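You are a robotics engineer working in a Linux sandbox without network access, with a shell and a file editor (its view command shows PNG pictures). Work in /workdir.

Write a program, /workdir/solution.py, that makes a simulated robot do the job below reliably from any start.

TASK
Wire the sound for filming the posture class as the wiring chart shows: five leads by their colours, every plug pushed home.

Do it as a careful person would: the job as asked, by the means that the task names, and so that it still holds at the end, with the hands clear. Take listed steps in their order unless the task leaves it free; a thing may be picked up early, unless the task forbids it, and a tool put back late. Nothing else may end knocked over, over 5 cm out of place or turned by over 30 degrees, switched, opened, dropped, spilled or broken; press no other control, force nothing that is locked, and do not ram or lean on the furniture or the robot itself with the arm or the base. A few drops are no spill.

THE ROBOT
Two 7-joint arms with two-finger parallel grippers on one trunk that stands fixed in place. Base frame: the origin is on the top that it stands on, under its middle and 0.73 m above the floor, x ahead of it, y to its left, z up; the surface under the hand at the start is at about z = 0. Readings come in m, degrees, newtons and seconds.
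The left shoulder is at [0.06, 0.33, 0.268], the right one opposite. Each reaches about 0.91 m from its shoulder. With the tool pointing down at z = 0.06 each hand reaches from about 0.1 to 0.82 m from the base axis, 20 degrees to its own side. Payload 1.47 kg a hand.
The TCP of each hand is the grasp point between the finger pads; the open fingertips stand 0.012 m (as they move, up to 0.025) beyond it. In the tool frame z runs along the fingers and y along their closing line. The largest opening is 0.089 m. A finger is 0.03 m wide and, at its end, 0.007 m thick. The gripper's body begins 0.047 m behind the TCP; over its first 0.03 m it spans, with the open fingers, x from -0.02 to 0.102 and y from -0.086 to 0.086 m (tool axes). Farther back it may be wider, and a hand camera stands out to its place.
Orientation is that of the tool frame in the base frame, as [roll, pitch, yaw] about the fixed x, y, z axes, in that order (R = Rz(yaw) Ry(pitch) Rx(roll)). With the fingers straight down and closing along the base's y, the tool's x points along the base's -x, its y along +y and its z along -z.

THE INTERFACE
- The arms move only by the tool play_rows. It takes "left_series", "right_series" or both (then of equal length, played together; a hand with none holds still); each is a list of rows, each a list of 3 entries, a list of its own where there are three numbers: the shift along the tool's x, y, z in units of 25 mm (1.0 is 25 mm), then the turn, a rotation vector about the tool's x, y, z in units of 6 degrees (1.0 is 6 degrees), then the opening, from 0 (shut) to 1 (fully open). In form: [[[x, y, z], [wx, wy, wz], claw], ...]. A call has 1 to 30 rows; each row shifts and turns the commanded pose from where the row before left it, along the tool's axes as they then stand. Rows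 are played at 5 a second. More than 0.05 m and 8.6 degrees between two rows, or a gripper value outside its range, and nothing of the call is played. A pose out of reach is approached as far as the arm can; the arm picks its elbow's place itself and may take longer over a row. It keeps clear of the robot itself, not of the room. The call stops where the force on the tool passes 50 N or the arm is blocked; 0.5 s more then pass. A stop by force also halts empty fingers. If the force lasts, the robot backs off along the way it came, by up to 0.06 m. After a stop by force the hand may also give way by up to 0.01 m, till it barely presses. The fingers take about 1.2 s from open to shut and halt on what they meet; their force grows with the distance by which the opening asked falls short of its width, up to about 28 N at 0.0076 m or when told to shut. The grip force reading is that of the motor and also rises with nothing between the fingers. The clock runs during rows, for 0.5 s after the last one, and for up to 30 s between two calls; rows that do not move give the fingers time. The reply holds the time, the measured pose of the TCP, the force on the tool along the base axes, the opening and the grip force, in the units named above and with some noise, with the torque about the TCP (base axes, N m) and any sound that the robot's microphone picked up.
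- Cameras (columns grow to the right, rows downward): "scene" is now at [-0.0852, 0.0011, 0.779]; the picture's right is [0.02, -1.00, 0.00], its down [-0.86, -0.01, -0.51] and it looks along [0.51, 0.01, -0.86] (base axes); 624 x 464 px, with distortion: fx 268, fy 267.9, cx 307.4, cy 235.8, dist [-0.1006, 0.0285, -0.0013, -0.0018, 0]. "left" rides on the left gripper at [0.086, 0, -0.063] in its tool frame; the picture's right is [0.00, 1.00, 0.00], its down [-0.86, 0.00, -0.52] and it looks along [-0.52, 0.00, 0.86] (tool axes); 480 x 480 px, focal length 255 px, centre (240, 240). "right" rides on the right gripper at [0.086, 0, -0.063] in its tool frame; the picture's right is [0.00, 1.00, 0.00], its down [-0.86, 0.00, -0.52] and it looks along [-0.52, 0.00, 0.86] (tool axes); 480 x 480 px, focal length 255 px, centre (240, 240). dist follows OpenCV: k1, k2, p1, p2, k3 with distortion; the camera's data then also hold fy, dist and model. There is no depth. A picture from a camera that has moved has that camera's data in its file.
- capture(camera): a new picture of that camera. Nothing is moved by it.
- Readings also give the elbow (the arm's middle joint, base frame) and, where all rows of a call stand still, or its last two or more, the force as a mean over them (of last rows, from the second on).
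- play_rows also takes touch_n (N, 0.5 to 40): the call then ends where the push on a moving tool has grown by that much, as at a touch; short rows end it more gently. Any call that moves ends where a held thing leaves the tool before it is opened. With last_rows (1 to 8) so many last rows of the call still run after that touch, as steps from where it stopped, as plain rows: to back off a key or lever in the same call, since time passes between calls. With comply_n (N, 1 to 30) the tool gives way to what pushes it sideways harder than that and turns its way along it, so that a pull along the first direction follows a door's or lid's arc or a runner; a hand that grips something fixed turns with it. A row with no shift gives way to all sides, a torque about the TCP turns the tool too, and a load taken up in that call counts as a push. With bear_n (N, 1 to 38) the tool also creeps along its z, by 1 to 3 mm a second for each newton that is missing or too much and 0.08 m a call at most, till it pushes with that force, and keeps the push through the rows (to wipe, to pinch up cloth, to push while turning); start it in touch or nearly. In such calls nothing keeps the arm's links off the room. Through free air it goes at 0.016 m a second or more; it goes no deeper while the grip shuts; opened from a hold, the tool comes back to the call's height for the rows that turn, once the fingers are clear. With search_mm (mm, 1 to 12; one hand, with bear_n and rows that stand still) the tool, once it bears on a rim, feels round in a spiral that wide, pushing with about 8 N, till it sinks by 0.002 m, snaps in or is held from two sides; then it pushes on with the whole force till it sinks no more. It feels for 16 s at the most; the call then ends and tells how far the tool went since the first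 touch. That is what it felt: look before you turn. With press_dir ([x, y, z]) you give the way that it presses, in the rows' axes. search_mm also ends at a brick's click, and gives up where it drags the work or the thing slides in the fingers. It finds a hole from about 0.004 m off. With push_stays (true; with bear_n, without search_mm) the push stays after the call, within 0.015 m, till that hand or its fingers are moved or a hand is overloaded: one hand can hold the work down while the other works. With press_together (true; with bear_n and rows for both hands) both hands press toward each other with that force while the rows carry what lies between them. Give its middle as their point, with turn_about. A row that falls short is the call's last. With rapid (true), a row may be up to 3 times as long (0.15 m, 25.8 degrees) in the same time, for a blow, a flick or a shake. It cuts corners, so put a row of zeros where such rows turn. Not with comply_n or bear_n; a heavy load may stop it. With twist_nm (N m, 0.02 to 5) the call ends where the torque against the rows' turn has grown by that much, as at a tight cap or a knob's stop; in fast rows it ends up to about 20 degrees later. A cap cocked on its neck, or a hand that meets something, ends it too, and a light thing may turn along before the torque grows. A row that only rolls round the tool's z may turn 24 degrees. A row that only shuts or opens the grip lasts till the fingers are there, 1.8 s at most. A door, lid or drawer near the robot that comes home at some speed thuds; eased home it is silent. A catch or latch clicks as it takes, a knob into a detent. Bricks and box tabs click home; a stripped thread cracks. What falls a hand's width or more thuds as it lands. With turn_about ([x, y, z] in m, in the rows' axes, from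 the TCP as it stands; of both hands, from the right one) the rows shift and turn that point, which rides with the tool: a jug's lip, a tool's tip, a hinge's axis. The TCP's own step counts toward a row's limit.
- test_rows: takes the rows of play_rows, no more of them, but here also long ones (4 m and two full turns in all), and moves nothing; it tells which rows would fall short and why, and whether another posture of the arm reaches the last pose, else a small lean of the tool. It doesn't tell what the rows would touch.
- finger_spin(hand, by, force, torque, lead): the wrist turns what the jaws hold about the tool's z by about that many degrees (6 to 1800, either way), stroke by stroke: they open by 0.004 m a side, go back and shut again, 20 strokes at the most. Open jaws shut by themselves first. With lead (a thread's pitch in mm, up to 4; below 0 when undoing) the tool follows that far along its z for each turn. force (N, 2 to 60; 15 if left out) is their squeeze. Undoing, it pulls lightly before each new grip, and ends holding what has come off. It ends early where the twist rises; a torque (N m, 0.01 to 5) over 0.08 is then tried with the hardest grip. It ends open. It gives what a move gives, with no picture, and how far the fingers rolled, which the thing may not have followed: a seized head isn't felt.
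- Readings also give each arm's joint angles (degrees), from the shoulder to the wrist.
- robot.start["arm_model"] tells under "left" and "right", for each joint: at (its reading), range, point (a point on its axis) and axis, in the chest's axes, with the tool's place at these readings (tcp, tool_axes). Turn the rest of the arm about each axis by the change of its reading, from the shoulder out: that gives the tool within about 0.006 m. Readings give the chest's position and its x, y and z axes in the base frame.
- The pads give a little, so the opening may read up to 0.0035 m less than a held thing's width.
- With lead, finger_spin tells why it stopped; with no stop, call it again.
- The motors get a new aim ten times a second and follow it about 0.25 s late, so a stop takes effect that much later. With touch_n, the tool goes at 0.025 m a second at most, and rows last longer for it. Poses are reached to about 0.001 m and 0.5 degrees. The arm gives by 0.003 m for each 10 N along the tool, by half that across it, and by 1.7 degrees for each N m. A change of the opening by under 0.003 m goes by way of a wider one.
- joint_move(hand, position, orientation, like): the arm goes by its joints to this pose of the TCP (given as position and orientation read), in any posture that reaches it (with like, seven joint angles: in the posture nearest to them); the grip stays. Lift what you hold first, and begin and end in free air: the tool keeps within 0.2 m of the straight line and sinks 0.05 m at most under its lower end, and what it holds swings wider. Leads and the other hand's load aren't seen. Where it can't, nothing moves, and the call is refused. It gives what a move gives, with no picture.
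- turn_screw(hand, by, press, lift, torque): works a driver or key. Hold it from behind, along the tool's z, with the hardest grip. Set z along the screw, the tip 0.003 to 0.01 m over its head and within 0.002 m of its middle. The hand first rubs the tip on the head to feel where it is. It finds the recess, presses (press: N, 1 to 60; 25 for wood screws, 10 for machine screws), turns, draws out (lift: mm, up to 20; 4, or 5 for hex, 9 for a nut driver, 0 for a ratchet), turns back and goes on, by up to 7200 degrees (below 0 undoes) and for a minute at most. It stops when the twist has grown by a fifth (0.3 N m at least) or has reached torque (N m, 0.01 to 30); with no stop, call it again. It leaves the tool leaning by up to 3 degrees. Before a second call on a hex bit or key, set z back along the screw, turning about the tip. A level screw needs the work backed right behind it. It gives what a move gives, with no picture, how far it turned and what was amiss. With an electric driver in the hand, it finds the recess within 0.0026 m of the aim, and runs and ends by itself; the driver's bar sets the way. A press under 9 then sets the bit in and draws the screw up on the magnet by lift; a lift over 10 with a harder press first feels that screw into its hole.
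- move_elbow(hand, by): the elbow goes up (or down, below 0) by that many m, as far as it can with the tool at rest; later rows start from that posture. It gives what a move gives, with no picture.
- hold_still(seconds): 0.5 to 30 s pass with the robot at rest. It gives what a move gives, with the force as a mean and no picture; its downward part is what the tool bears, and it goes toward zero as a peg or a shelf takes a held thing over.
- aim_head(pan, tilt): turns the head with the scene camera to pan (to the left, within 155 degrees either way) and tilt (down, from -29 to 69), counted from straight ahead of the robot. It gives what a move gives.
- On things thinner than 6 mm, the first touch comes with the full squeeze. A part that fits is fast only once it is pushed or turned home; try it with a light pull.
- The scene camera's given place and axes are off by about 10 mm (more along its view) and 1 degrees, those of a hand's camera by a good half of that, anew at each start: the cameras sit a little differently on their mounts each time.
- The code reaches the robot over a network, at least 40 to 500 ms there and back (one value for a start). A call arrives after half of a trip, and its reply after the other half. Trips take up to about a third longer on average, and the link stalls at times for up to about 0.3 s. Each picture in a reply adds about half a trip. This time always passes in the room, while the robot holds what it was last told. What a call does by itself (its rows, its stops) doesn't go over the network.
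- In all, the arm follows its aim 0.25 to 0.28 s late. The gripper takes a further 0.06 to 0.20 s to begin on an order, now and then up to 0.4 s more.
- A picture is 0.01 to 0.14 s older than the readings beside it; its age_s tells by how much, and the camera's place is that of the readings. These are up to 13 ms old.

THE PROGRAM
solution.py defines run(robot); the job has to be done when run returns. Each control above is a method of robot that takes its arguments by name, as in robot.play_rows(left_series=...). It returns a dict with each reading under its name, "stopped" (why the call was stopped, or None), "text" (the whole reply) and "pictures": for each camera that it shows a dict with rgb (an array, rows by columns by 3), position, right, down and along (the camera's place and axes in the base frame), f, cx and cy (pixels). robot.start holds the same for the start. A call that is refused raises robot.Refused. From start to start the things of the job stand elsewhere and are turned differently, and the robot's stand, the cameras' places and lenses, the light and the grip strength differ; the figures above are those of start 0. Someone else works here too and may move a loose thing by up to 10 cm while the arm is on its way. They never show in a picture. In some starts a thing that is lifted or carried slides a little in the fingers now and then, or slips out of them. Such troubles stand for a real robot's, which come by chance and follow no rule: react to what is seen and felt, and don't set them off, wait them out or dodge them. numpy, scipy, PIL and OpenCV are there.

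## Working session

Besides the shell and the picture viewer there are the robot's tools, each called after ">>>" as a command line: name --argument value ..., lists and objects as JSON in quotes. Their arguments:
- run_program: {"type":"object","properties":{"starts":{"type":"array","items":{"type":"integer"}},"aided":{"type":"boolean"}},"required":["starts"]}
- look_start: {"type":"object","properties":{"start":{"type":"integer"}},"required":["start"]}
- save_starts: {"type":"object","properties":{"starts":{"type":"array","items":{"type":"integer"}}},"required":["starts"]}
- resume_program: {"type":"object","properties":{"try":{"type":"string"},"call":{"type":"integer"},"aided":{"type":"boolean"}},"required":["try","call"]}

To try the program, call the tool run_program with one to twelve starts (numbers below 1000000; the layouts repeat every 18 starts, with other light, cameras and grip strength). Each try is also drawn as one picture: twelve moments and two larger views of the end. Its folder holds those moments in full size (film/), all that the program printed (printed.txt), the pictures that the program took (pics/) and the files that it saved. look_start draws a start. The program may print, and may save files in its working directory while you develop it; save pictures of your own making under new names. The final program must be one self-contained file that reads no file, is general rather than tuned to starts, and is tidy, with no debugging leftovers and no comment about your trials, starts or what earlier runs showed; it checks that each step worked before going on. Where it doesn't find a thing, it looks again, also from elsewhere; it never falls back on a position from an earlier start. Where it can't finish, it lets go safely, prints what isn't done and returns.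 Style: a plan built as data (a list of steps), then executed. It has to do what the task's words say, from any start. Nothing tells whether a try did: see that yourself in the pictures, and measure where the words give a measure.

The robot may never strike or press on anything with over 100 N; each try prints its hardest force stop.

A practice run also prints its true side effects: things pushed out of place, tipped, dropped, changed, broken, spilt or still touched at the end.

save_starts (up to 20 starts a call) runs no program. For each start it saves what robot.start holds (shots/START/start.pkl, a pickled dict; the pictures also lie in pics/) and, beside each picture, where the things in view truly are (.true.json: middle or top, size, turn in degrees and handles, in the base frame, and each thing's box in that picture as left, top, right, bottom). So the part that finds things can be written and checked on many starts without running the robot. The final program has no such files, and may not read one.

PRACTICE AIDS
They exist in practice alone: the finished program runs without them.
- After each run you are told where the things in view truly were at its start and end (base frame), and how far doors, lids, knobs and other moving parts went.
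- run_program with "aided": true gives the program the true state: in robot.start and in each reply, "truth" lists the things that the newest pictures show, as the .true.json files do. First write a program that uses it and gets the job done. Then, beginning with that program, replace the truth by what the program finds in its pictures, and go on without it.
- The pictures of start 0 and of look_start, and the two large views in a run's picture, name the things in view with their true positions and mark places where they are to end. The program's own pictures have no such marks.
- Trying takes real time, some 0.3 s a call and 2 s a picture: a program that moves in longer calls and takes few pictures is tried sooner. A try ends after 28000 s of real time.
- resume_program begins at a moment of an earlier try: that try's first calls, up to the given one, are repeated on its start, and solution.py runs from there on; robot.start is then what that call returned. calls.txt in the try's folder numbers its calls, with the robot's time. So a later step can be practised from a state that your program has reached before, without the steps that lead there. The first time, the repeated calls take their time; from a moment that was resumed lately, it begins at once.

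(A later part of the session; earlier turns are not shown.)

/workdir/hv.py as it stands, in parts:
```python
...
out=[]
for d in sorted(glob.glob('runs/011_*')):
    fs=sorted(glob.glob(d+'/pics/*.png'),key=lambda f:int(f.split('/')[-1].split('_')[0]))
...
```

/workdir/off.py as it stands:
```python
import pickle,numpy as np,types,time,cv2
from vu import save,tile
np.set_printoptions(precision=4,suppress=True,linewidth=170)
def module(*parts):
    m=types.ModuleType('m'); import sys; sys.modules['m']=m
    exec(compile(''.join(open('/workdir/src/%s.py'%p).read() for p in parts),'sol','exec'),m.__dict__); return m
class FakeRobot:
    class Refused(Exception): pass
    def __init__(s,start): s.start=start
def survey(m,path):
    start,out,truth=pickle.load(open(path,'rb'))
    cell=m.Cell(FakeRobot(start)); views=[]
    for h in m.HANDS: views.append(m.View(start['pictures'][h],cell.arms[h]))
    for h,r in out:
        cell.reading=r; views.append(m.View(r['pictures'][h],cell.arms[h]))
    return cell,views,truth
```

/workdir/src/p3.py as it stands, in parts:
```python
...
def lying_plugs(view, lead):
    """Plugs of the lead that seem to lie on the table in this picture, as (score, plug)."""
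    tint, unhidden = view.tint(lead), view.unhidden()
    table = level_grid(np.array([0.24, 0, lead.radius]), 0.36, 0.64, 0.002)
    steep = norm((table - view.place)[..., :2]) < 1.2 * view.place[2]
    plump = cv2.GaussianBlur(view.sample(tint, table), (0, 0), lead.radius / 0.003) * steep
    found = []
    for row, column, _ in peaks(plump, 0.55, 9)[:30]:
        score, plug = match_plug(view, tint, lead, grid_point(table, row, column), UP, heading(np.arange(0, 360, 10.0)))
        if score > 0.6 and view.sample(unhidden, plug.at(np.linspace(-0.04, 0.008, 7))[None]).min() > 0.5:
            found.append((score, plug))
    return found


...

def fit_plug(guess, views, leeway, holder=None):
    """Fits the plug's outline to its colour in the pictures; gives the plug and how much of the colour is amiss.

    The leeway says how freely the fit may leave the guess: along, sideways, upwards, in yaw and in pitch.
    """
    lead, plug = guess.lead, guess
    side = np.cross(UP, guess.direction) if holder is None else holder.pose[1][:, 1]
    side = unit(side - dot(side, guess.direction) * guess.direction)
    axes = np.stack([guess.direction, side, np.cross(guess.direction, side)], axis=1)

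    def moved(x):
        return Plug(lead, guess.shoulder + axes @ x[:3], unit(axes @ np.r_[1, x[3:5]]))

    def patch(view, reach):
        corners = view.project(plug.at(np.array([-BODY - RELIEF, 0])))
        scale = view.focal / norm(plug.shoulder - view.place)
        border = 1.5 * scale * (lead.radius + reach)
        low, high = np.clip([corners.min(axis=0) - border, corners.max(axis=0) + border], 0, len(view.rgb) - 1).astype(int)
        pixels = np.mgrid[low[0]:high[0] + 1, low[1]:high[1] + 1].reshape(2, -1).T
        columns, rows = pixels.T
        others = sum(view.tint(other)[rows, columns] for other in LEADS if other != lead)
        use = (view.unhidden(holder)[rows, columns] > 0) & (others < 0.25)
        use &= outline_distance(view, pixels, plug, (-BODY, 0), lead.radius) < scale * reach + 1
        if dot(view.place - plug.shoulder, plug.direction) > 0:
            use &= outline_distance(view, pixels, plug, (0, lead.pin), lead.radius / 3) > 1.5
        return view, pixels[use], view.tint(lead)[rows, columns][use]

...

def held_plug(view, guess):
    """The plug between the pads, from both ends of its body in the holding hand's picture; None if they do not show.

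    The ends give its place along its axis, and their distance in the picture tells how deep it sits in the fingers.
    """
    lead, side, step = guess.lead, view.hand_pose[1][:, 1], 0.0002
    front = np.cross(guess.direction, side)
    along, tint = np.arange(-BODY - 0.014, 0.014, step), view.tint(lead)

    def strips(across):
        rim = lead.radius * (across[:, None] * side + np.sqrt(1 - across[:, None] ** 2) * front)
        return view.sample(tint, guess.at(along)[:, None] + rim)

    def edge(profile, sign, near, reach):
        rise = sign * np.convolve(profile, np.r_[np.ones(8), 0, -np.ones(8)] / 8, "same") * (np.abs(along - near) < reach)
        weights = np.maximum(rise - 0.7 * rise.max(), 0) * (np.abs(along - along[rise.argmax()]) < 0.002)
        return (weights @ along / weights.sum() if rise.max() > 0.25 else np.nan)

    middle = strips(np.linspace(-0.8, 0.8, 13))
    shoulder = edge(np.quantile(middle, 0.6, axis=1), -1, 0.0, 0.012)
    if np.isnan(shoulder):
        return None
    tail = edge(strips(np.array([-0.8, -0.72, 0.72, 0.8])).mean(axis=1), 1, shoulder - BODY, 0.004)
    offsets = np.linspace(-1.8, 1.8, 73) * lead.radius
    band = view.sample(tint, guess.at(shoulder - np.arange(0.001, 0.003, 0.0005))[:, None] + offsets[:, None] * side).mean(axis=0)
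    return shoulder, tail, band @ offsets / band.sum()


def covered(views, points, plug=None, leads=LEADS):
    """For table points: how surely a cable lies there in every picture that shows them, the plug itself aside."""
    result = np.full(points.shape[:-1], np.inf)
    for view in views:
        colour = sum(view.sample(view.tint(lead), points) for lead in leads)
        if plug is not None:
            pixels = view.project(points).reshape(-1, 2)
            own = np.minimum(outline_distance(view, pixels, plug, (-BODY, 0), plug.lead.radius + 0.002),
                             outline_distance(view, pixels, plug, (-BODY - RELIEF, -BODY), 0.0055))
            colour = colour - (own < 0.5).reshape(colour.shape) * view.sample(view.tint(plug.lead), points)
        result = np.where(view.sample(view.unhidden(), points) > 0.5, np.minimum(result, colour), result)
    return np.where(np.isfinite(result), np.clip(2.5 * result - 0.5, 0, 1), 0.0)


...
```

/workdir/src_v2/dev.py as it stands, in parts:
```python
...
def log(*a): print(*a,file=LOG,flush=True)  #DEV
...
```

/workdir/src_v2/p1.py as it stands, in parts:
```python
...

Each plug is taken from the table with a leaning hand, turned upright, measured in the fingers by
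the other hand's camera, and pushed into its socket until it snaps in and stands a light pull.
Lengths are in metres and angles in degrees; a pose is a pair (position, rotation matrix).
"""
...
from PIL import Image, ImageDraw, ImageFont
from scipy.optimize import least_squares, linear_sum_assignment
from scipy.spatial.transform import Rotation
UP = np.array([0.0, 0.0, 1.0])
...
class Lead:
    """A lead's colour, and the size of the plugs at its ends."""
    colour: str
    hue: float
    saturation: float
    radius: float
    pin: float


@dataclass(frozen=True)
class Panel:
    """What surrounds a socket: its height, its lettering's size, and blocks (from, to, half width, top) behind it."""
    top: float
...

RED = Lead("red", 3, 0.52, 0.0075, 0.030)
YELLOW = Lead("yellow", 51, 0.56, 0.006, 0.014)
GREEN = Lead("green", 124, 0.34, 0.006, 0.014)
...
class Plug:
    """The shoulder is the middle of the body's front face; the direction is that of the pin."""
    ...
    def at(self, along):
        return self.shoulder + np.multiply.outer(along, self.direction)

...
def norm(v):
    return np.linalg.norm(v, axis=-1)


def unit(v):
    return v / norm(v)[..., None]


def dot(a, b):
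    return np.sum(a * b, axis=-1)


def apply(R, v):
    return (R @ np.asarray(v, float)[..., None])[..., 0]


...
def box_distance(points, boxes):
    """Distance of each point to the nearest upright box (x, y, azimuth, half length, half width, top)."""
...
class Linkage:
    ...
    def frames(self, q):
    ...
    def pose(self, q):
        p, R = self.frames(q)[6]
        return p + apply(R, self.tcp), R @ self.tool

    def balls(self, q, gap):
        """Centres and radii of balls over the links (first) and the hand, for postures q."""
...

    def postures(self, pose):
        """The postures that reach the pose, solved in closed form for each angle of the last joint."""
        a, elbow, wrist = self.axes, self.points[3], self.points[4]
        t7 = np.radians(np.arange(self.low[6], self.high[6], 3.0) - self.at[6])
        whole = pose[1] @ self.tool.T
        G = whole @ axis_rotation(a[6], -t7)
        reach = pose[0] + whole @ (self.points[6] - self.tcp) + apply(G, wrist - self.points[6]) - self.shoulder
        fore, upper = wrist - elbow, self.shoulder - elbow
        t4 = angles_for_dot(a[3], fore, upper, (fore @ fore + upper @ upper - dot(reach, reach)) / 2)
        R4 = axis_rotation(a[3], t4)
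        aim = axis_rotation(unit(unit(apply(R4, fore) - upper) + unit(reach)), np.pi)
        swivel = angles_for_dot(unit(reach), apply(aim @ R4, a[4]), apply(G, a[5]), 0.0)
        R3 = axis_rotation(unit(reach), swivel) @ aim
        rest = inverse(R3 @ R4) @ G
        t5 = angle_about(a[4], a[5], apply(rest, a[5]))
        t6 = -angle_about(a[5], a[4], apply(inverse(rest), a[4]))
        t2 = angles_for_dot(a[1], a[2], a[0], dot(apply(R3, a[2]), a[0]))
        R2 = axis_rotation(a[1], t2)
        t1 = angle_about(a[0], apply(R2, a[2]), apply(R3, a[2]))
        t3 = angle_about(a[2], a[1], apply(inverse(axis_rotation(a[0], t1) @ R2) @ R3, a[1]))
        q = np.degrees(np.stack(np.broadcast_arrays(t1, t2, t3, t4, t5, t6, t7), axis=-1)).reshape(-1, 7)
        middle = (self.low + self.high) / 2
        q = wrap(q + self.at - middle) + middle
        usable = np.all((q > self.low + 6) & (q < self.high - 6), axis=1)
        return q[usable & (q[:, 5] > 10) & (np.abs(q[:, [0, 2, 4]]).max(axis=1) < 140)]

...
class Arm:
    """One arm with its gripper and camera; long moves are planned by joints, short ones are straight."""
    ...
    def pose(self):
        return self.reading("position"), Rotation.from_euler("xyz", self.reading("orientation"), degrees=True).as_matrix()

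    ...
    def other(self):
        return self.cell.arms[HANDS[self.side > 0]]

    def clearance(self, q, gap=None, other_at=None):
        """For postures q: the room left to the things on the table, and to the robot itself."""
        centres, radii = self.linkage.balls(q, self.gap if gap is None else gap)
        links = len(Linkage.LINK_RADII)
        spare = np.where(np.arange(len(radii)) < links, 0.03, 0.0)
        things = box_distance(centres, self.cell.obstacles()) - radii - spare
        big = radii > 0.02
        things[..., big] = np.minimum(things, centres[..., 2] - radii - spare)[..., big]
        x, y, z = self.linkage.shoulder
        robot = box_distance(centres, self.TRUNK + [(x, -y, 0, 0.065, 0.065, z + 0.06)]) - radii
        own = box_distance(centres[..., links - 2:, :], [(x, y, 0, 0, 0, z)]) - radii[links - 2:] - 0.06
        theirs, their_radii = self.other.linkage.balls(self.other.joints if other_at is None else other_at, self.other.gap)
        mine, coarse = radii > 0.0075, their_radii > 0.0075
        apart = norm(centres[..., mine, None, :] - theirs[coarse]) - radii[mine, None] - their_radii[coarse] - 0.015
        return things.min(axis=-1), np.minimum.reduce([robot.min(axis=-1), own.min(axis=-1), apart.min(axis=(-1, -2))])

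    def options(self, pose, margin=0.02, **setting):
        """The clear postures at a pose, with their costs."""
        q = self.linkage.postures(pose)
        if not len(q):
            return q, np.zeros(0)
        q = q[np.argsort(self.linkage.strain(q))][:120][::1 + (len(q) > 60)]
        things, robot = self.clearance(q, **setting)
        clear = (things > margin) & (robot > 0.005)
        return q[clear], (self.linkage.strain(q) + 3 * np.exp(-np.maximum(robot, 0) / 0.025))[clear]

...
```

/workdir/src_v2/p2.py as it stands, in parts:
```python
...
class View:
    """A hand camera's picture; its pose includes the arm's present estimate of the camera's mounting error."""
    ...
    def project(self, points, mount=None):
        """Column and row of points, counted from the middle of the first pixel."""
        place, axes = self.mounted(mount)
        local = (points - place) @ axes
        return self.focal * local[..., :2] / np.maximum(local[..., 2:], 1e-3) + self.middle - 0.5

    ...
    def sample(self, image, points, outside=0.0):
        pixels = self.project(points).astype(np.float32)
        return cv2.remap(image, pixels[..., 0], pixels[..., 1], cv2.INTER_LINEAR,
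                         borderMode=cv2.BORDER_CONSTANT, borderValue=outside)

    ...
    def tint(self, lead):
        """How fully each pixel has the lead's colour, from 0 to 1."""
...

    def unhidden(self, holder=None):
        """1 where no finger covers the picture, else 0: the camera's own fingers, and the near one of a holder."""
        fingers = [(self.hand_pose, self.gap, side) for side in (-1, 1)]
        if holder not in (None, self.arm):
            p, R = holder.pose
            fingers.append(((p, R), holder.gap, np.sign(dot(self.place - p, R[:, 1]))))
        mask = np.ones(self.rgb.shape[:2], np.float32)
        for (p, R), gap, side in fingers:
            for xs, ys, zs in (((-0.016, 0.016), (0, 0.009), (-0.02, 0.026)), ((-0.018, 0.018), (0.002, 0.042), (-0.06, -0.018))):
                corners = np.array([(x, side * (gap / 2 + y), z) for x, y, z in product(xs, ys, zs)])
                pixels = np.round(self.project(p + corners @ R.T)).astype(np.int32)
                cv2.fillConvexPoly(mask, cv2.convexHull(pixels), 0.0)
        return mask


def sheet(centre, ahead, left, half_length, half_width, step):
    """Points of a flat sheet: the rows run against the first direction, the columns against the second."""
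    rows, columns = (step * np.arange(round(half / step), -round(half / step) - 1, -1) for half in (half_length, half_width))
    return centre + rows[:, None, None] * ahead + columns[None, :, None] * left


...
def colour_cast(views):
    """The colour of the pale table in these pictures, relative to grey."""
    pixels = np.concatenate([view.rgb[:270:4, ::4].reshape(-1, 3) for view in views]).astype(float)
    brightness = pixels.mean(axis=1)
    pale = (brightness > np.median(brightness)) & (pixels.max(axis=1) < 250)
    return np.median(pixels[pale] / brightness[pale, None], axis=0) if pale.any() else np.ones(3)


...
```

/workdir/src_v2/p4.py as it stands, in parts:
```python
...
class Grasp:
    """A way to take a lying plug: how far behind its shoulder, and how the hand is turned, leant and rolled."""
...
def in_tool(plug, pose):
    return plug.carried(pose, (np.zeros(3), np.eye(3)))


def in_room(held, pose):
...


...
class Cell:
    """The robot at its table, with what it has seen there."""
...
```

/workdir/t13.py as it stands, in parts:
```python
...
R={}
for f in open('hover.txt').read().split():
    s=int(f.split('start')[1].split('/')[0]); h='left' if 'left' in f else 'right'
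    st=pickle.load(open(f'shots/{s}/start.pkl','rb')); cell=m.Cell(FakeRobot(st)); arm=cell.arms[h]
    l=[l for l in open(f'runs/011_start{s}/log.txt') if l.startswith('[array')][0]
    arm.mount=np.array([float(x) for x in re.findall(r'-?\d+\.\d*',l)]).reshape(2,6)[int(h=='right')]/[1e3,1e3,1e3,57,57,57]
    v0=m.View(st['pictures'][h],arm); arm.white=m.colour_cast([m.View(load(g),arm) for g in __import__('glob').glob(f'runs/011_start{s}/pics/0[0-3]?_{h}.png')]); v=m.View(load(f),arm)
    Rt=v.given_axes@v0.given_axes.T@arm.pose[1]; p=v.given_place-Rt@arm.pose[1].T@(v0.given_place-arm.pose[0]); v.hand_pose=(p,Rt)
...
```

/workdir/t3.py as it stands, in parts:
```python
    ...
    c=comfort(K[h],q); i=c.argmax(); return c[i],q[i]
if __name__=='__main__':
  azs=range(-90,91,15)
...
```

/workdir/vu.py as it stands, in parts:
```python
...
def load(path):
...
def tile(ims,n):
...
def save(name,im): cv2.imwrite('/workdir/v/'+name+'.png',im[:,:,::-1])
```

```bash
cd /workdir; cat > t14.py <<'E'
from off import *
from vu import load
import re,sys,glob
m=module('p1','p2','p3','p4','dev')
def cases():
  cache={}
  for f in open('hover.txt').read().split():
    s=int(f.split('start')[1].split('/')[0]); h='left' if 'left' in f else 'right'
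    if (s,h) not in cache:
        st=pickle.load(open(f'shots/{s}/start.pkl','rb')); cell=m.Cell(FakeRobot(st)); arm=cell.arms[h]
        l=[l for l in open(f'runs/011_start{s}/log.txt') if l.startswith('[array')][0]
        arm.mount=np.array([float(x) for x in re.findall(r'-?\d+\.\d*',l)]).reshape(2,6)[int(h=='right')]/[1e3,1e3,1e3,57,57,57]
        v0=m.View(st['pictures'][h],arm); arm.white=m.colour_cast([m.View(load(g),arm) for g in glob.glob(f'runs/011_start{s}/pics/0[0-3]?_{h}.png')])
        cache[s,h]=arm,v0
    arm,v0=cache[s,h]; v=m.View(load(f),arm)
    Rt=v.given_axes@v0.given_axes.T@arm.pose[1]; p=v.given_place-Rt@arm.pose[1].T@(v0.given_place-arm.pose[0]); v.hand_pose=(p,Rt)
    best=None
    for lead in m.LEADS:
        pl=m.Plug(lead,np.array([0,0,lead.radius]),np.array([1.,0,0])); g=m.in_room(m.in_tool(pl,m.Grasp().pose(pl)),(p,Rt))
        sc=v.sample(v.tint(lead),g.at(np.linspace(-.02,-.005,9))[None]+Rt[:,1]*.003).mean()
        if best is None or sc>best[0]: best=sc,g
    yield f,s,h,v,best[1]
if __name__=='__main__':
  ims=[]
  for f,s,h,v,g in list(cases())[::4]:
    side=v.hand_pose[1][:,1]
    grid=m.sheet(g.at(-0.002),g.direction,side,0.04,0.016,0.0002)
    im=v.sample(v.rgb,grid); im=(255*(im/255.)**.7).astype(np.uint8)
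    for r in (190,190+140): im[r,::4]=(255,0,255)
    for c in (80-int(g.lead.radius/.0002),80,80+int(g.lead.radius/.0002)): im[::6,c]=(0,255,255)
    cv2.putText(im,f'{s}{h[0]}',(3,14),0,0.5,(255,0,255),1); ims.append(im)
  save('a',tile(ims,12))
E
python3 t14.py
```

```text
(no output)
```

View /workdir/v/a.png

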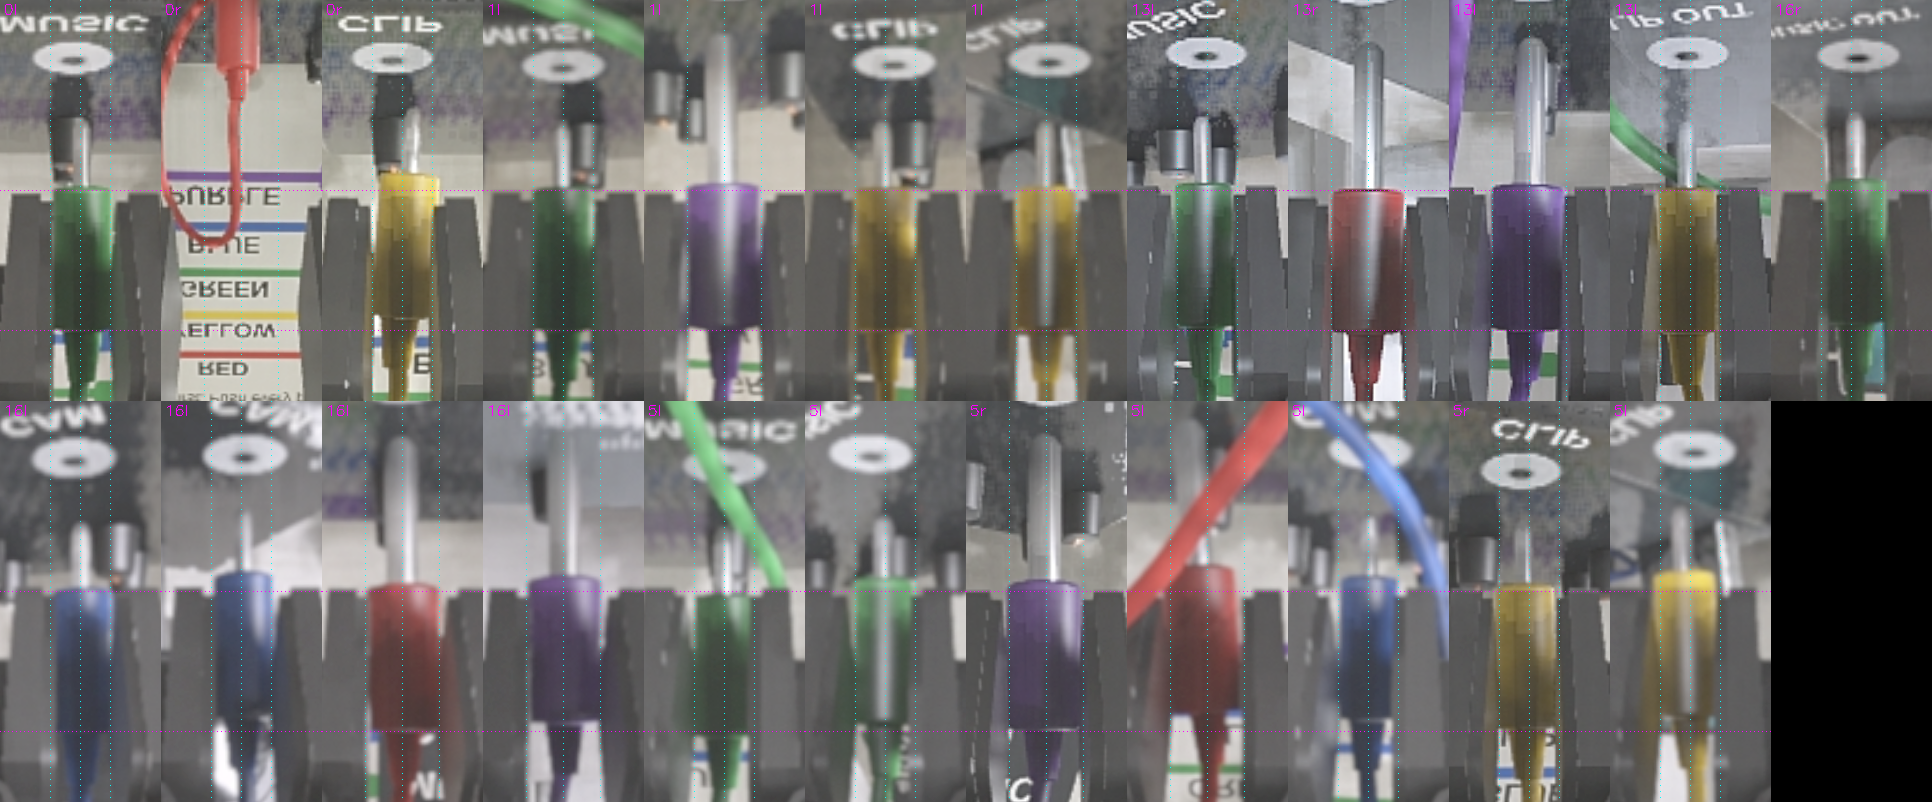

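```bash
cd /workdir; ls runs | tr '\n' ' '; echo; for d in runs/014* runs/015*; do echo $d; cat $d/log.txt $d/printed.txt 2>/dev/null| cut -c1-150 | head -45; done; grep -h "push\|down\|search" runs/011_start{0,16}/log.txt | cut -c1-150 | head -40
```

```text
002_start0 003_start1 004_start0 005_start13 006_start0 007_start0 007_start6 008_start0 008_start1 008_start10 008_start13 008_start16 008_start5 008_start6 009_start0 009_start5 010_start0 011_start0 011_start1 011_start13 011_start16 011_start5 011_start6 012_start0 013_start0 014_start0 015_start0 016_start0 016_start1 
runs/014_start0
    [([0.414, -0.012, 0.087], 1, [0.061, 0.113])]
[ 0.3913 -0.0117  0.1064] [{'name': 'sound mixer', 'centre': [0.446, -0.01, 0.03], 'size': [0.2, 0.11, 0.06], 'yaw': -90.0, 'tilt': 0, 'foot_top_z': [
0 push8 -> 0.8 0.5 -1.7 [0.1, 1.4, 0.1] the force on th []
    [([0.415, -0.011, 0.072], 2, [0.046, 0.098])]
2 push8 -> 3.4 0.0 -0.9 [-0.5, 1.3, -0.4] the force on th []
    [([0.417, -0.011, 0.073], 3, [0.047, 0.099])]
4 push8 -> 3.6 -1.0 -0.7 [-0.3, 0.6, 0.9] the force on th []
    [([0.417, -0.012, 0.073], 6, [0.047, 0.1])]
6 push8 -> 7.0 0.6 -1.2 [1.1, -0.1, -0.7] the force on th []
    [([0.419, -0.011, 0.073], 10, [0.047, 0.1])]
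8 push8 -> 8.1 0.5 -3.0 [0.9, 0.3, -0.7] the force on th []
    [([0.42, -0.011, 0.072], 13, [0.045, 0.099])]
-2 push8 -> -1.5 -1.9 -2.0 [-1.2, 0.1, 0.0] the force on th []
    [([0.41, -0.013, 0.073], 17, [0.046, 0.1])]
-4 push8 -> -2.4 -0.9 -2.9 [0.8, -1.2, 0.4] the force on th []
    [([0.408, -0.012, 0.073], 20, [0.046, 0.099])]
runs/015_start0
1 -1 3 (0.8,-0.7,1.4)(1.7,-0.9,0.2) stop [0.3, 0.1, 0.1] [([0.415, -0.013, 0.074], 1)]
1 0 3 (0.3,-0.7,2.2)(0.3,-0.7,0.1) stop [-0.5, 0.6, 1.1] [([0.414, -0.012, 0.074], 1)]
1 0.6 3 (1.4,0.8,1.0)(1.4,1.3,-1.5) stop [0.6, 0.4, 0.3] [([0.415, -0.01, 0.072], 1)]
1 1.2 3 (0.9,0.4,1.5)(1.5,1.5,-1.7) stop [0.4, 1.0, 0.1] [([0.415, -0.01, 0.072], 1)]
1 1.8 3 (0.9,1.1,2.0)(1.6,1.5,-1.9) stop [-0.1, 0.9, -1.0] [([0.415, -0.01, 0.072], 1)]
1 2.4 3 (0.8,2.5,1.6)(1.6,1.5,-2.6) stop [0.0, -0.7, -0.3] [([0.415, -0.01, 0.071], 1)]
1 3 3 (0.6,2.6,1.8)(1.0,2.7,-0.6) stop [0.1, -0.9, 0.7] [([0.414, -0.009, 0.073], 1)]
1 3.8 3 (1.7,4.3,1.4)(1.4,4.3,0.3) stop [0.3, -0.1, 0.9] [([0.415, -0.007, 0.074], 1)]
0 1.5 1 (0.1,1.3,1.9)(0.6,1.4,-0.9) stop [0.7, 0.2, -0.6] [([0.414, -0.01, 0.073], 1)]
-1 1.5 1 (-1.1,1.5,1.7)(-0.9,1.0,0.1) stop [0.0, 0.4, 0.5] [([0.413, -0.01, 0.074], 1)]
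-2 1.5 3 (-1.0,1.2,2.7)(-1.3,0.8,0.1) stop [0.2, 0.3, 0.1] [([0.412, -0.011, 0.074], 1)]
2 1.5 1 (2.3,1.5,1.9)(2.0,1.5,-1.9) stop [-0.7, 0.2, 0.1] [([0.416, -0.01, 0.072], 1)]
3 1.5 3 (2.5,1.4,0.9)(3.0,1.1,-0.8) stop [-0.2, 0.0, 0.0] [([0.417, -0.01, 0.073], 1)]
down 24.4 o=[179.8, 39.8, -180.0] F=[-1.0, 1.6, 1.5] gap=0.0148  
push -0.2 o=[179.7, 40.8, 179.6] F=[-4.0, -5.4, 18.7] gap=0.0148  
push -4.3 o=[179.7, 41.3, 179.3] F=[-7.9, -10.5, 34.7] gap=0.0148  
down 9.6 o=[179.8, 40.1, -165.3] F=[0.7, 0.5, -1.2] gap=0.0123  the force on the tool changed by as much as was as
push -2.6 o=[179.9, 41.2, -164.9] F=[-2.7, 3.5, 17.4] gap=0.0123 heard: snap 
```

```bash
cd /workdir; python3 - <<'E'
s=open('src/p3.py').read()
a=s.index('def held_plug'); b=s.index('def covered')
s=s[:a]+'''def held_plug(view, guess):
    """The plug between the pads, from its outline in the holding hand's picture; None if it does not show there.

    The picture tells its place along its axis and across the pads, but not how deep it sits between them.
    """
    lead, side, step = guess.lead, view.hand_pose[1][:, 1], 0.0002
    along, across = np.arange(-0.044, 0.044, step), np.arange(-0.013, 0.013, step)
    bulge = np.sqrt(np.maximum(lead.radius ** 2 - across ** 2, 0))[:, None] * np.cross(guess.direction, side)
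    flat = guess.at(along)[:, None] + across[:, None] * side
    shades = np.sqrt(view.rgb.astype(np.float32))

    def rise(profile, reach):
        return ndimage.convolve1d(profile, np.r_[np.ones(reach), 0, -np.ones(reach)] / reach, axis=0)

    face = (flat + bulge)[:, np.abs(across) < 0.8 * lead.radius]
    fading = -rise(np.quantile(view.sample(view.tint(lead), face), 0.5, axis=1), 20) * (np.abs(along) < 0.014)
    if fading.max() < 0.25:
        return None
    sharp = np.median(norm(rise(view.sample(shades, face), 4)), axis=1)
    shoulder = along[np.argmax(sharp * np.exp(-((along - along[fading.argmax()] + 0.0005) / 0.003) ** 2))]
    edges = np.sqrt(norm(ndimage.gaussian_filter(view.sample(shades, flat), (8, 1.5, 0), order=(0, 1, 0))))
    ahead = np.r_[np.arange(-0.026, -0.001, 0.001), np.arange(0.002, lead.pin - 0.003, 0.001)]
    half = np.where(ahead < 0, lead.radius, lead.pin_radius)
    offset, slope = (grid.reshape(-1, 1) for grid in np.meshgrid(np.arange(-0.0025, 0.0026, 0.0001), np.arange(-0.08, 0.081, 0.01)))
    scores = -3 * slope[:, 0] ** 2
    for sign in (-1, 1):
        places = np.broadcast_arrays((shoulder + ahead - along[0]) / step, (offset + slope * ahead + sign * half - across[0]) / step)
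        scores = scores + ndimage.map_coordinates(edges, places, order=1).mean(axis=1)
    best = scores.argmax()
    return Plug(lead, guess.at(shoulder) + side * offset[best], unit(guess.direction + side * slope[best]))


'''+s[b:]
s=s.replace("def fit_plug(guess, views, leeway, holder=None):","def fit_plug(guess, views, leeway):")
s=s.replace('''    side = np.cross(UP, guess.direction) if holder is None else holder.pose[1][:, 1]
    side = unit(side - dot(side, guess.direction) * guess.direction)
''','''    side = unit(np.cross(UP, guess.direction))
''').replace("view.unhidden(holder)","view.unhidden()")
open('src/p3.py','w').write(s)
s=open('src/p2.py').read()
a=s.index('    def unhidden'); b=s.index('def sheet')
s=s[:a]+'''    def unhidden(self):
        """1 where no finger covers the picture, else 0."""
        (p, R), mask = self.hand_pose, np.ones(self.rgb.shape[:2], np.float32)
        for side in (-1, 1):
            for xs, ys, zs in (((-0.016, 0.016), (0, 0.009), (-0.02, 0.026)), ((-0.018, 0.018), (0.002, 0.042), (-0.06, -0.018))):
                corners = np.array([(x, side * (self.gap / 2 + y), z) for x, y, z in product(xs, ys, zs)])
                pixels = np.round(self.project(p + corners @ R.T)).astype(np.int32)
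                cv2.fillConvexPoly(mask, cv2.convexHull(pixels), 0.0)
        return mask


'''+s[b:]
open('src/p2.py','w').write(s)
s=open('src/p1.py').read()
s=s.replace("from scipy.optimize","from scipy import ndimage\nfrom scipy.optimize")
s=s.replace("    pin: float\n\n\n@dataclass(frozen=True)\nclass Panel","    pin: float\n    pin_radius: float\n\n\n@dataclass(frozen=True)\nclass Panel")
s=s.replace("0.0075, 0.030)","0.0075, 0.030, 0.0032)").replace("0.006, 0.014)","0.006, 0.014, 0.0018)")
open('src/p1.py','w').write(s)
E
cat > t15.py <<'E'
from t14 import *
ims=[];R={}
for i,(f,s,h,v,g) in enumerate(cases()):
    side=v.hand_pose[1][:,1]; p=m.held_plug(v,g)
    R.setdefault((s,h[0]),[]).append(g.lead.colour[0]+('-' if p is None else '%.1f/%.1f/%.0f'%((p.shoulder-g.shoulder)@g.direction*1e3,(p.shoulder-g.shoulder)@side*1e3,p.direction@side*57)))
    if i%4!=int(sys.argv[1]): continue
    q=p or g
    grid=m.sheet(q.at(-0.002),q.direction,side,0.04,0.016,0.0002)
    im=v.sample(v.rgb,grid); im=(255*(im/255.)**.7).astype(np.uint8)
    for r in (190,190+140): im[r,::4]=(255,0,255)
    for c in (80-int(g.lead.radius/.0002),80,80+int(g.lead.radius/.0002)): im[::6,c]=(0,255,255)
    cv2.putText(im,f'{s}{h[0]}'+('' if p else ' NONE'),(3,14),0,0.5,(255,0,255),1); ims.append(im)
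save('a',tile(ims,12))
for k,v in R.items(): print(k,' '.join(v))
E
python3 t15.py 0
```

```text
(0, 'l') g2.0/-0.5/1 g-0.6/-0.8/-1 g-0.0/-0.1/2 r2.6/-0.2/-0 y2.0/-1.0/-2
(0, 'r') r3.4/0.2/0 r- p1.8/0.2/1 p4.0/-1.0/-2 y4.6/-1.2/-1 y3.6/-0.6/-3 y0.8/-0.1/-2
(1, 'l') g1.6/-0.7/-2 p1.6/0.0/1 p2.2/0.6/3 p2.8/0.1/2 p3.4/-0.0/1 r3.2/-0.6/-1 y1.6/0.4/2 y2.6/0.1/1 y1.6/-0.4/-0 y1.6/0.3/1
(1, 'r') p1.8/-0.9/1 y3.0/-1.0/1 y2.2/-1.2/0
(13, 'l') g0.6/0.8/-0 g1.8/1.2/2 g2.8/0.4/-0 g2.8/0.8/2 g3.2/0.6/0 r2.2/0.4/-1 p2.8/0.1/-2 p4.2/0.1/-2 b2.6/0.4/-0 b2.2/0.8/-1 y1.6/1.0/2 y3.0/0.4/-2 y2.8/0.5/-2
(13, 'r') r2.8/0.8/2 r1.6/-0.1/-0 r3.8/0.3/2 r0.6/0.2/1 r3.8/0.1/1
(16, 'r') g0.4/-0.5/2 g3.4/-1.0/1 r2.6/-1.5/-2 p3.6/-1.0/2
(16, 'l') g4.2/-1.2/-0 g4.2/-0.9/1 g3.2/-0.1/2 b1.8/-0.4/2 b3.4/-2.0/-3 b3.0/-1.4/-2 b2.2/-0.2/2 b5.4/-0.3/2 b3.0/-0.3/1 r3.2/-0.4/2 r3.2/-0.4/2 r3.4/-0.4/2 r2.6/-0.9/-0 r2.4/-0.8/1 p5.0/-0.3/2 p3.0/-0.7/1 p3.8/-0.7/1
(5, 'l') g0.6/1.6/1 g5.2/0.7/-2 g2.0/0.8/-2 g2.0/0.9/-2 g4.4/0.9/-1 p4.6/-0.0/1 r2.2/0.2/1 r7.0/2.5/3 b1.8/0.9/-1 b4.4/0.6/-2 b2.8/-0.3/-3 b2.6/1.6/1 y4.4/-2.3/-3 y3.4/0.8/-1 y1.2/0.8/-1 y5.4/1.4/3
(5, 'r') p5.8/0.4/1 p4.8/0.6/1 p3.8/0.6/1 p4.2/0.4/-0 r4.2/0.5/1 r2.6/0.4/-0 b3.8/0.4/1 y3.0/0.6/-1 y2.8/1.1/3
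(6, 'l') g1.6/-1.0/-4 r3.0/-0.1/1 b4.2/-0.1/-1
```

View /workdir/v/a.png

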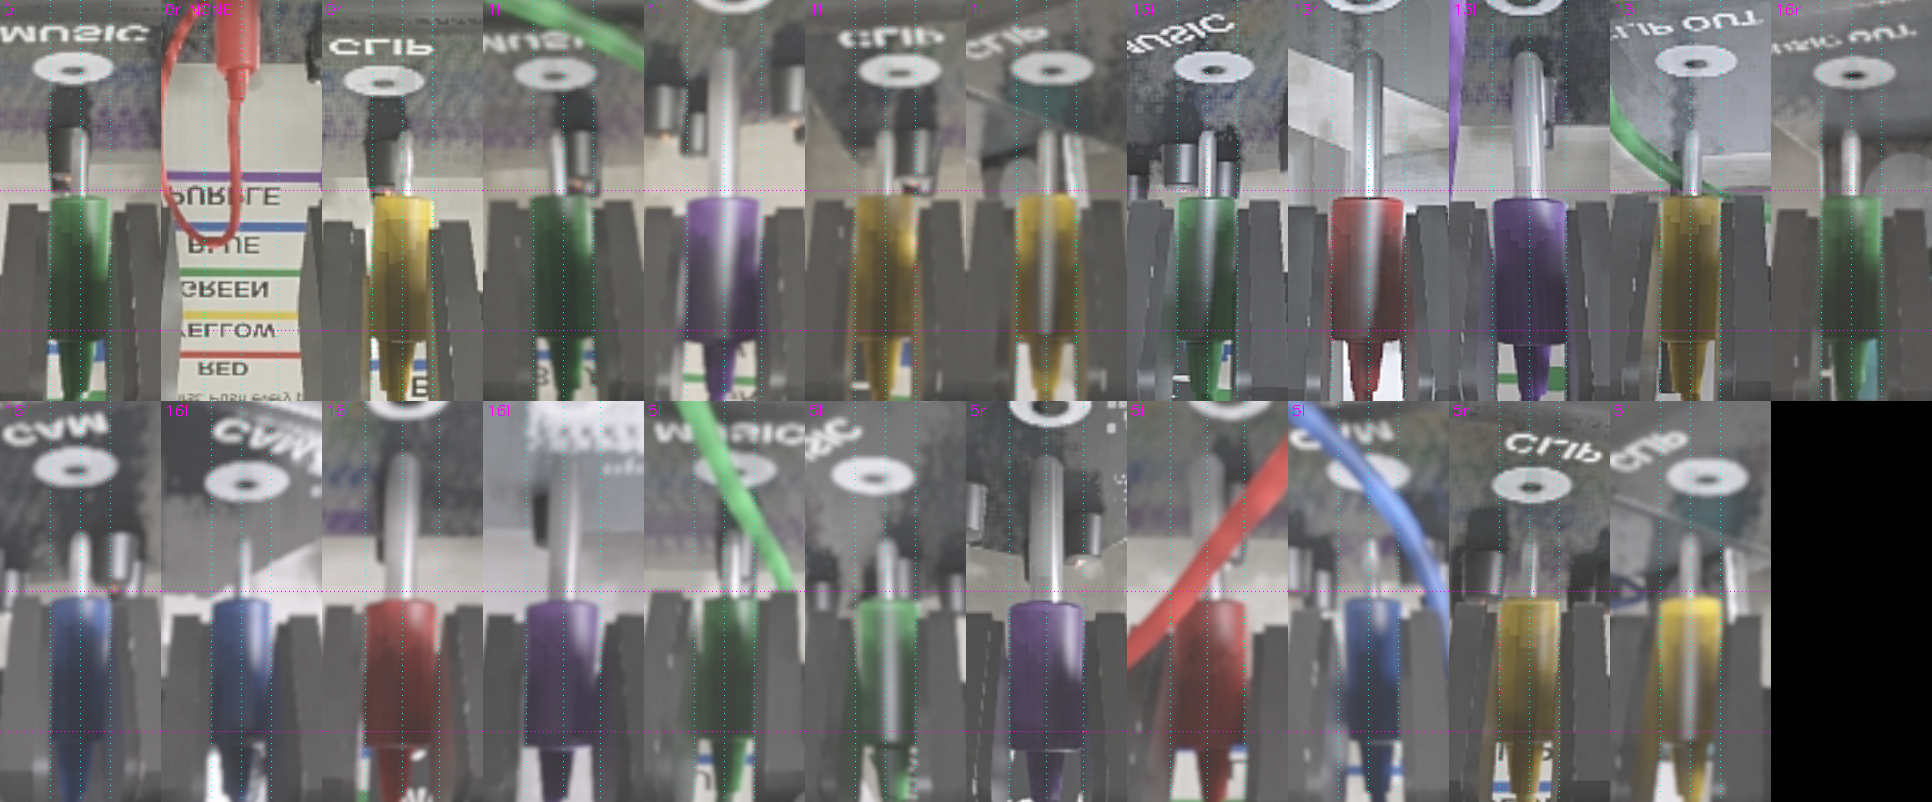

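```bash
cd /workdir; sed -i 's/\[:, None\] \* np.cross(guess.direction, side)$/[:, None] * np.cross(side, guess.direction)/' src/p3.py; python3 t15.py 2 | head -5
python3 - <<'E'
s=open('src/p1.py').read()
s=s.replace('''Each plug is taken from the table with a leaning hand, turned upright, measured in the fingers by
the other hand's camera, and pushed into its socket until it snaps in and stands a light pull.
''','''Each plug is taken from the table with a leaning hand, turned upright, lined up over its socket by
that hand's camera, felt into the hole with light taps and pushed until it snaps home.
''')
s=s.replace('''    def postures(self, pose):''','''    def base_balls(self, q):
        """Centres and radii of balls over the column and the shoulder, which bulges to one side."""
        (_, swivel), _, (p, R) = self.frames(q)[:3]
        bulge = self.shoulder - np.sign(self.shoulder[1]) * 0.06 * apply(swivel, self.axes[1])
        upper = unit(p + apply(R, self.points[2]) - self.shoulder)
        column = [self.shoulder * [1, 1, part] + 0 * bulge for part in (0.15, 0.45, 0.75, 1.0)]
        return np.stack(column + [bulge, bulge + 0.1 * upper], axis=-2), np.array([0.07, 0.075, 0.08, 0.08, 0.08, 0.07])

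    def postures(self, pose):''')
a=s.index("        x, y, z = self.linkage.shoulder\n"); b=s.index("    def options(")
s=s[:a]+'''        trunk = box_distance(centres, self.TRUNK) - radii
        base, base_radii = self.linkage.base_balls(q)
        own = norm(centres[..., links - 2:, None, :] - base[..., None, :, :]) - radii[links - 2:, None] - base_radii
        other_at = self.other.joints if other_at is None else other_at
        theirs, their_radii = (np.concatenate(parts) for parts in zip(self.other.linkage.balls(other_at, self.other.gap),
                                                                      self.other.linkage.base_balls(other_at)))
        mine, coarse = radii > 0.0075, their_radii > 0.0085
        apart = norm(centres[..., mine, None, :] - theirs[coarse]) - radii[mine, None] - their_radii[coarse] - 0.01
        return things.min(axis=-1), np.minimum.reduce([trunk.min(axis=-1), own.min(axis=(-1, -2)), apart.min(axis=(-1, -2))])

'''+s[b:]
open('src/p1.py','w').write(s)
E
cat > t16.py <<'E'
from off import *
import re,glob
m=module('p1','p2','p3','p4','dev')
for d in sorted(glob.glob('runs/011_*')):
    s=int(d.split('start')[1]); st=pickle.load(open(f'shots/{s}/start.pkl','rb')); cell=m.Cell(FakeRobot(st))
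    t=open(d+'/log.txt').read().replace('\n ',' ')
    out=[]
    for l in t.splitlines():
        if l.startswith('refused'):
            n=np.array([float(x) for x in re.findall(r'-?\d+\.(?!\d)',l[l.index('['):])][-21:]).reshape(3,7); h=l.split()[-1]; i=int(h=='right')
            q=n[1+i]+(n[0]-n[1+i])*np.linspace(0,1,12)[:,None]
            out.append('%.0f'%(cell.arms[h].clearance(q,gap=.05,other_at=n[2-i])[1].min()*1e3))
    print(s,' '.join(out))
print(cell.arms['left'].clearance(m.Arm.PARKED,other_at=m.Arm.PARKED))
E
python3 t16.py; grep -h -m2 -A1 refused runs/011_start0/log.txt | cut -c1-400; head -c 900 runs/016_start0/printed.txt
```

```text
(0, 'l') g-0.2/-0.6/1 g-2.4/-0.6/-0 g-1.6/-0.2/2 r-0.2/-0.2/-0 y-0.0/-0.4/0
(0, 'r') r0.6/0.1/1 r- p-0.8/0.2/1 p1.4/-0.9/-2 y2.4/0.0/-1 y1.4/-0.5/-3 y-1.0/0.5/1
(1, 'l') g-0.6/0.2/2 p-1.2/-0.0/1 p-0.4/0.5/3 p-0.0/0.0/2 p0.4/-0.0/1 r0.4/-0.6/-1 y-0.4/0.3/2 y0.6/0.1/1 y-0.2/-0.4/-0 y-0.6/0.2/-0
(1, 'r') p-1.0/-0.9/1 y1.0/-1.0/1 y0.2/-1.2/0
(13, 'l') g-1.6/0.8/-0 g-0.2/1.2/2 g0.6/0.4/-0 g0.6/0.8/2 g1.0/0.7/1 r-0.6/0.5/-1 p-0.0/0.2/-2 p1.2/0.3/-2 b0.4/0.4/-0 b0.0/0.8/-1 y-0.6/0.9/2 y1.2/0.6/-1 y0.6/0.6/-1
0 -18 -37 -53 -64 47 68 -25 -43 -40 -27 -44 -91 -87 -30 -61 -56 -22 -28 -44 -35
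1 -46 21 17 28 17 17 11 17 -37
13 -32 -28 -32 -34 -28 -19 -21 -20 -42 -30 -34 -28 -17 -44 18 18 18 33 29 25 -27 31 31 31 31 31 31 -34 -34 -17 -34 -34 3 -37 -37 -25 -37 -37 -31 -25 -44 -95 -89 -36 23 21 21 21 35 33 -22 -25 -33 -33 -21 -44 -44 -40 -36 -46 -97 -81
16 -27 -29 -27 -43 -26 -29 -38 -38 -38 -53 -40 -6 -29 -33 -29 -49 -30 -12 -38 -38 -38 -55 -32 -41 -37 -37 -37 -50 -38 -4 -38 -40 -38 -56 -34 -41 -50 30 30 30 30 30 12 26 36 35 35 26 34 -42 -65 -36 75 75 75 75 75 75 -28 -45 -80 -79 -24 -19 -54 -59 -14 60
5 -22 -42 -54 -20 -15 -45 17 17 28 17 17 8 -15 19 26 17 32 19 32 -46 36 43 44 36 45 36 -32 32 32 32 32 32 32 -3 -17 -29 -38
6 -53 -28 -21 -18 -57 -52 -25 35 88 88 79 78 79 79 79 76 79 79 79 73
(np.float64(0.18182702905168263), np.float64(0.144340197779512))
refused joint_move it found no way there; nothing moved [ 71.  53.   7.  64. -13.  55. -52.] [array([ -62.,  -20.,   -3.,  125.,   -1.,   76., -123.]), array([ 73.,  49.,   4.,  58., -10.,  65., -55.])] right
== purple SPKR t 1353.9
--
refused joint_move it found no way there; nothing moved [ 50.  22.  20. 107.  26.  44. -82.] [array([-66., -20.,   0., 125.,   0.,  76.,  70.]), array([ 36.,  13.,  33., 114.,  -3.,  54., -79.])] right
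refused joint_move it found no way there; nothing moved [  58.   31.   20.  101.   65.   25. -100.] [array([-66., -20.,   0., 125.,   0.,  76.,  70.]), array([ 36.,  18.,  34., 111.,   5.,  49., -77.])] right
other 28 3 ; other 53 2 ; other 26 3 ; other -8 0 ; other -11 1 ; other 10 0 ; other 35 1 ; other -11 2 ; other 29 2 ; other -1 1 ; other 16 3 ; other 39 1 ; other -4 4 ; other 56 2 ; own 16 0 ; own 26 1 ; own 15 1 ; own 14 1 ; own 11 1 ; own 25 1 ; own 31 4 ; trunk -12 2 ; trunk -7 3 ; trunk -4 1 ; trunk -9 1 ; trunk -10 4 ; trunk -10 4 ; trunk -7 3 ; hand -15 3 ; hand -11 0 ; hand -10 0 ; hand -9 0 ; hand 7 5 ; hand -13 6 ; hand -11 2 ; other 66 0 ; other 29 3 ; other 19 5 ; other 45 1 ; other 38 3 ; other 56 3 ; other 55 3 ; other 55 3 ; other 67 4 ; other -5 5 ; other -6 1 ; other -14 5 ; other 31 1 ; other -1 5 ; own 9 1 ; own 15 0 ; own 18 0 ; own 19 1 ; own 16 1 ; own 14 2 ; own 23 1 ; trunk -10 2 ; trunk -4 1 ; trunk -11 1 ; trunk -11 0 ; trunk -9 0 ; trunk -11 2 ; trunk -4 0 ; hand -5 2 ; hand -8 5 ; hand -6 0 ; hand -14 4 ; hand -11 2 ; hand -14 0 ; hand -15 1 ; 
```

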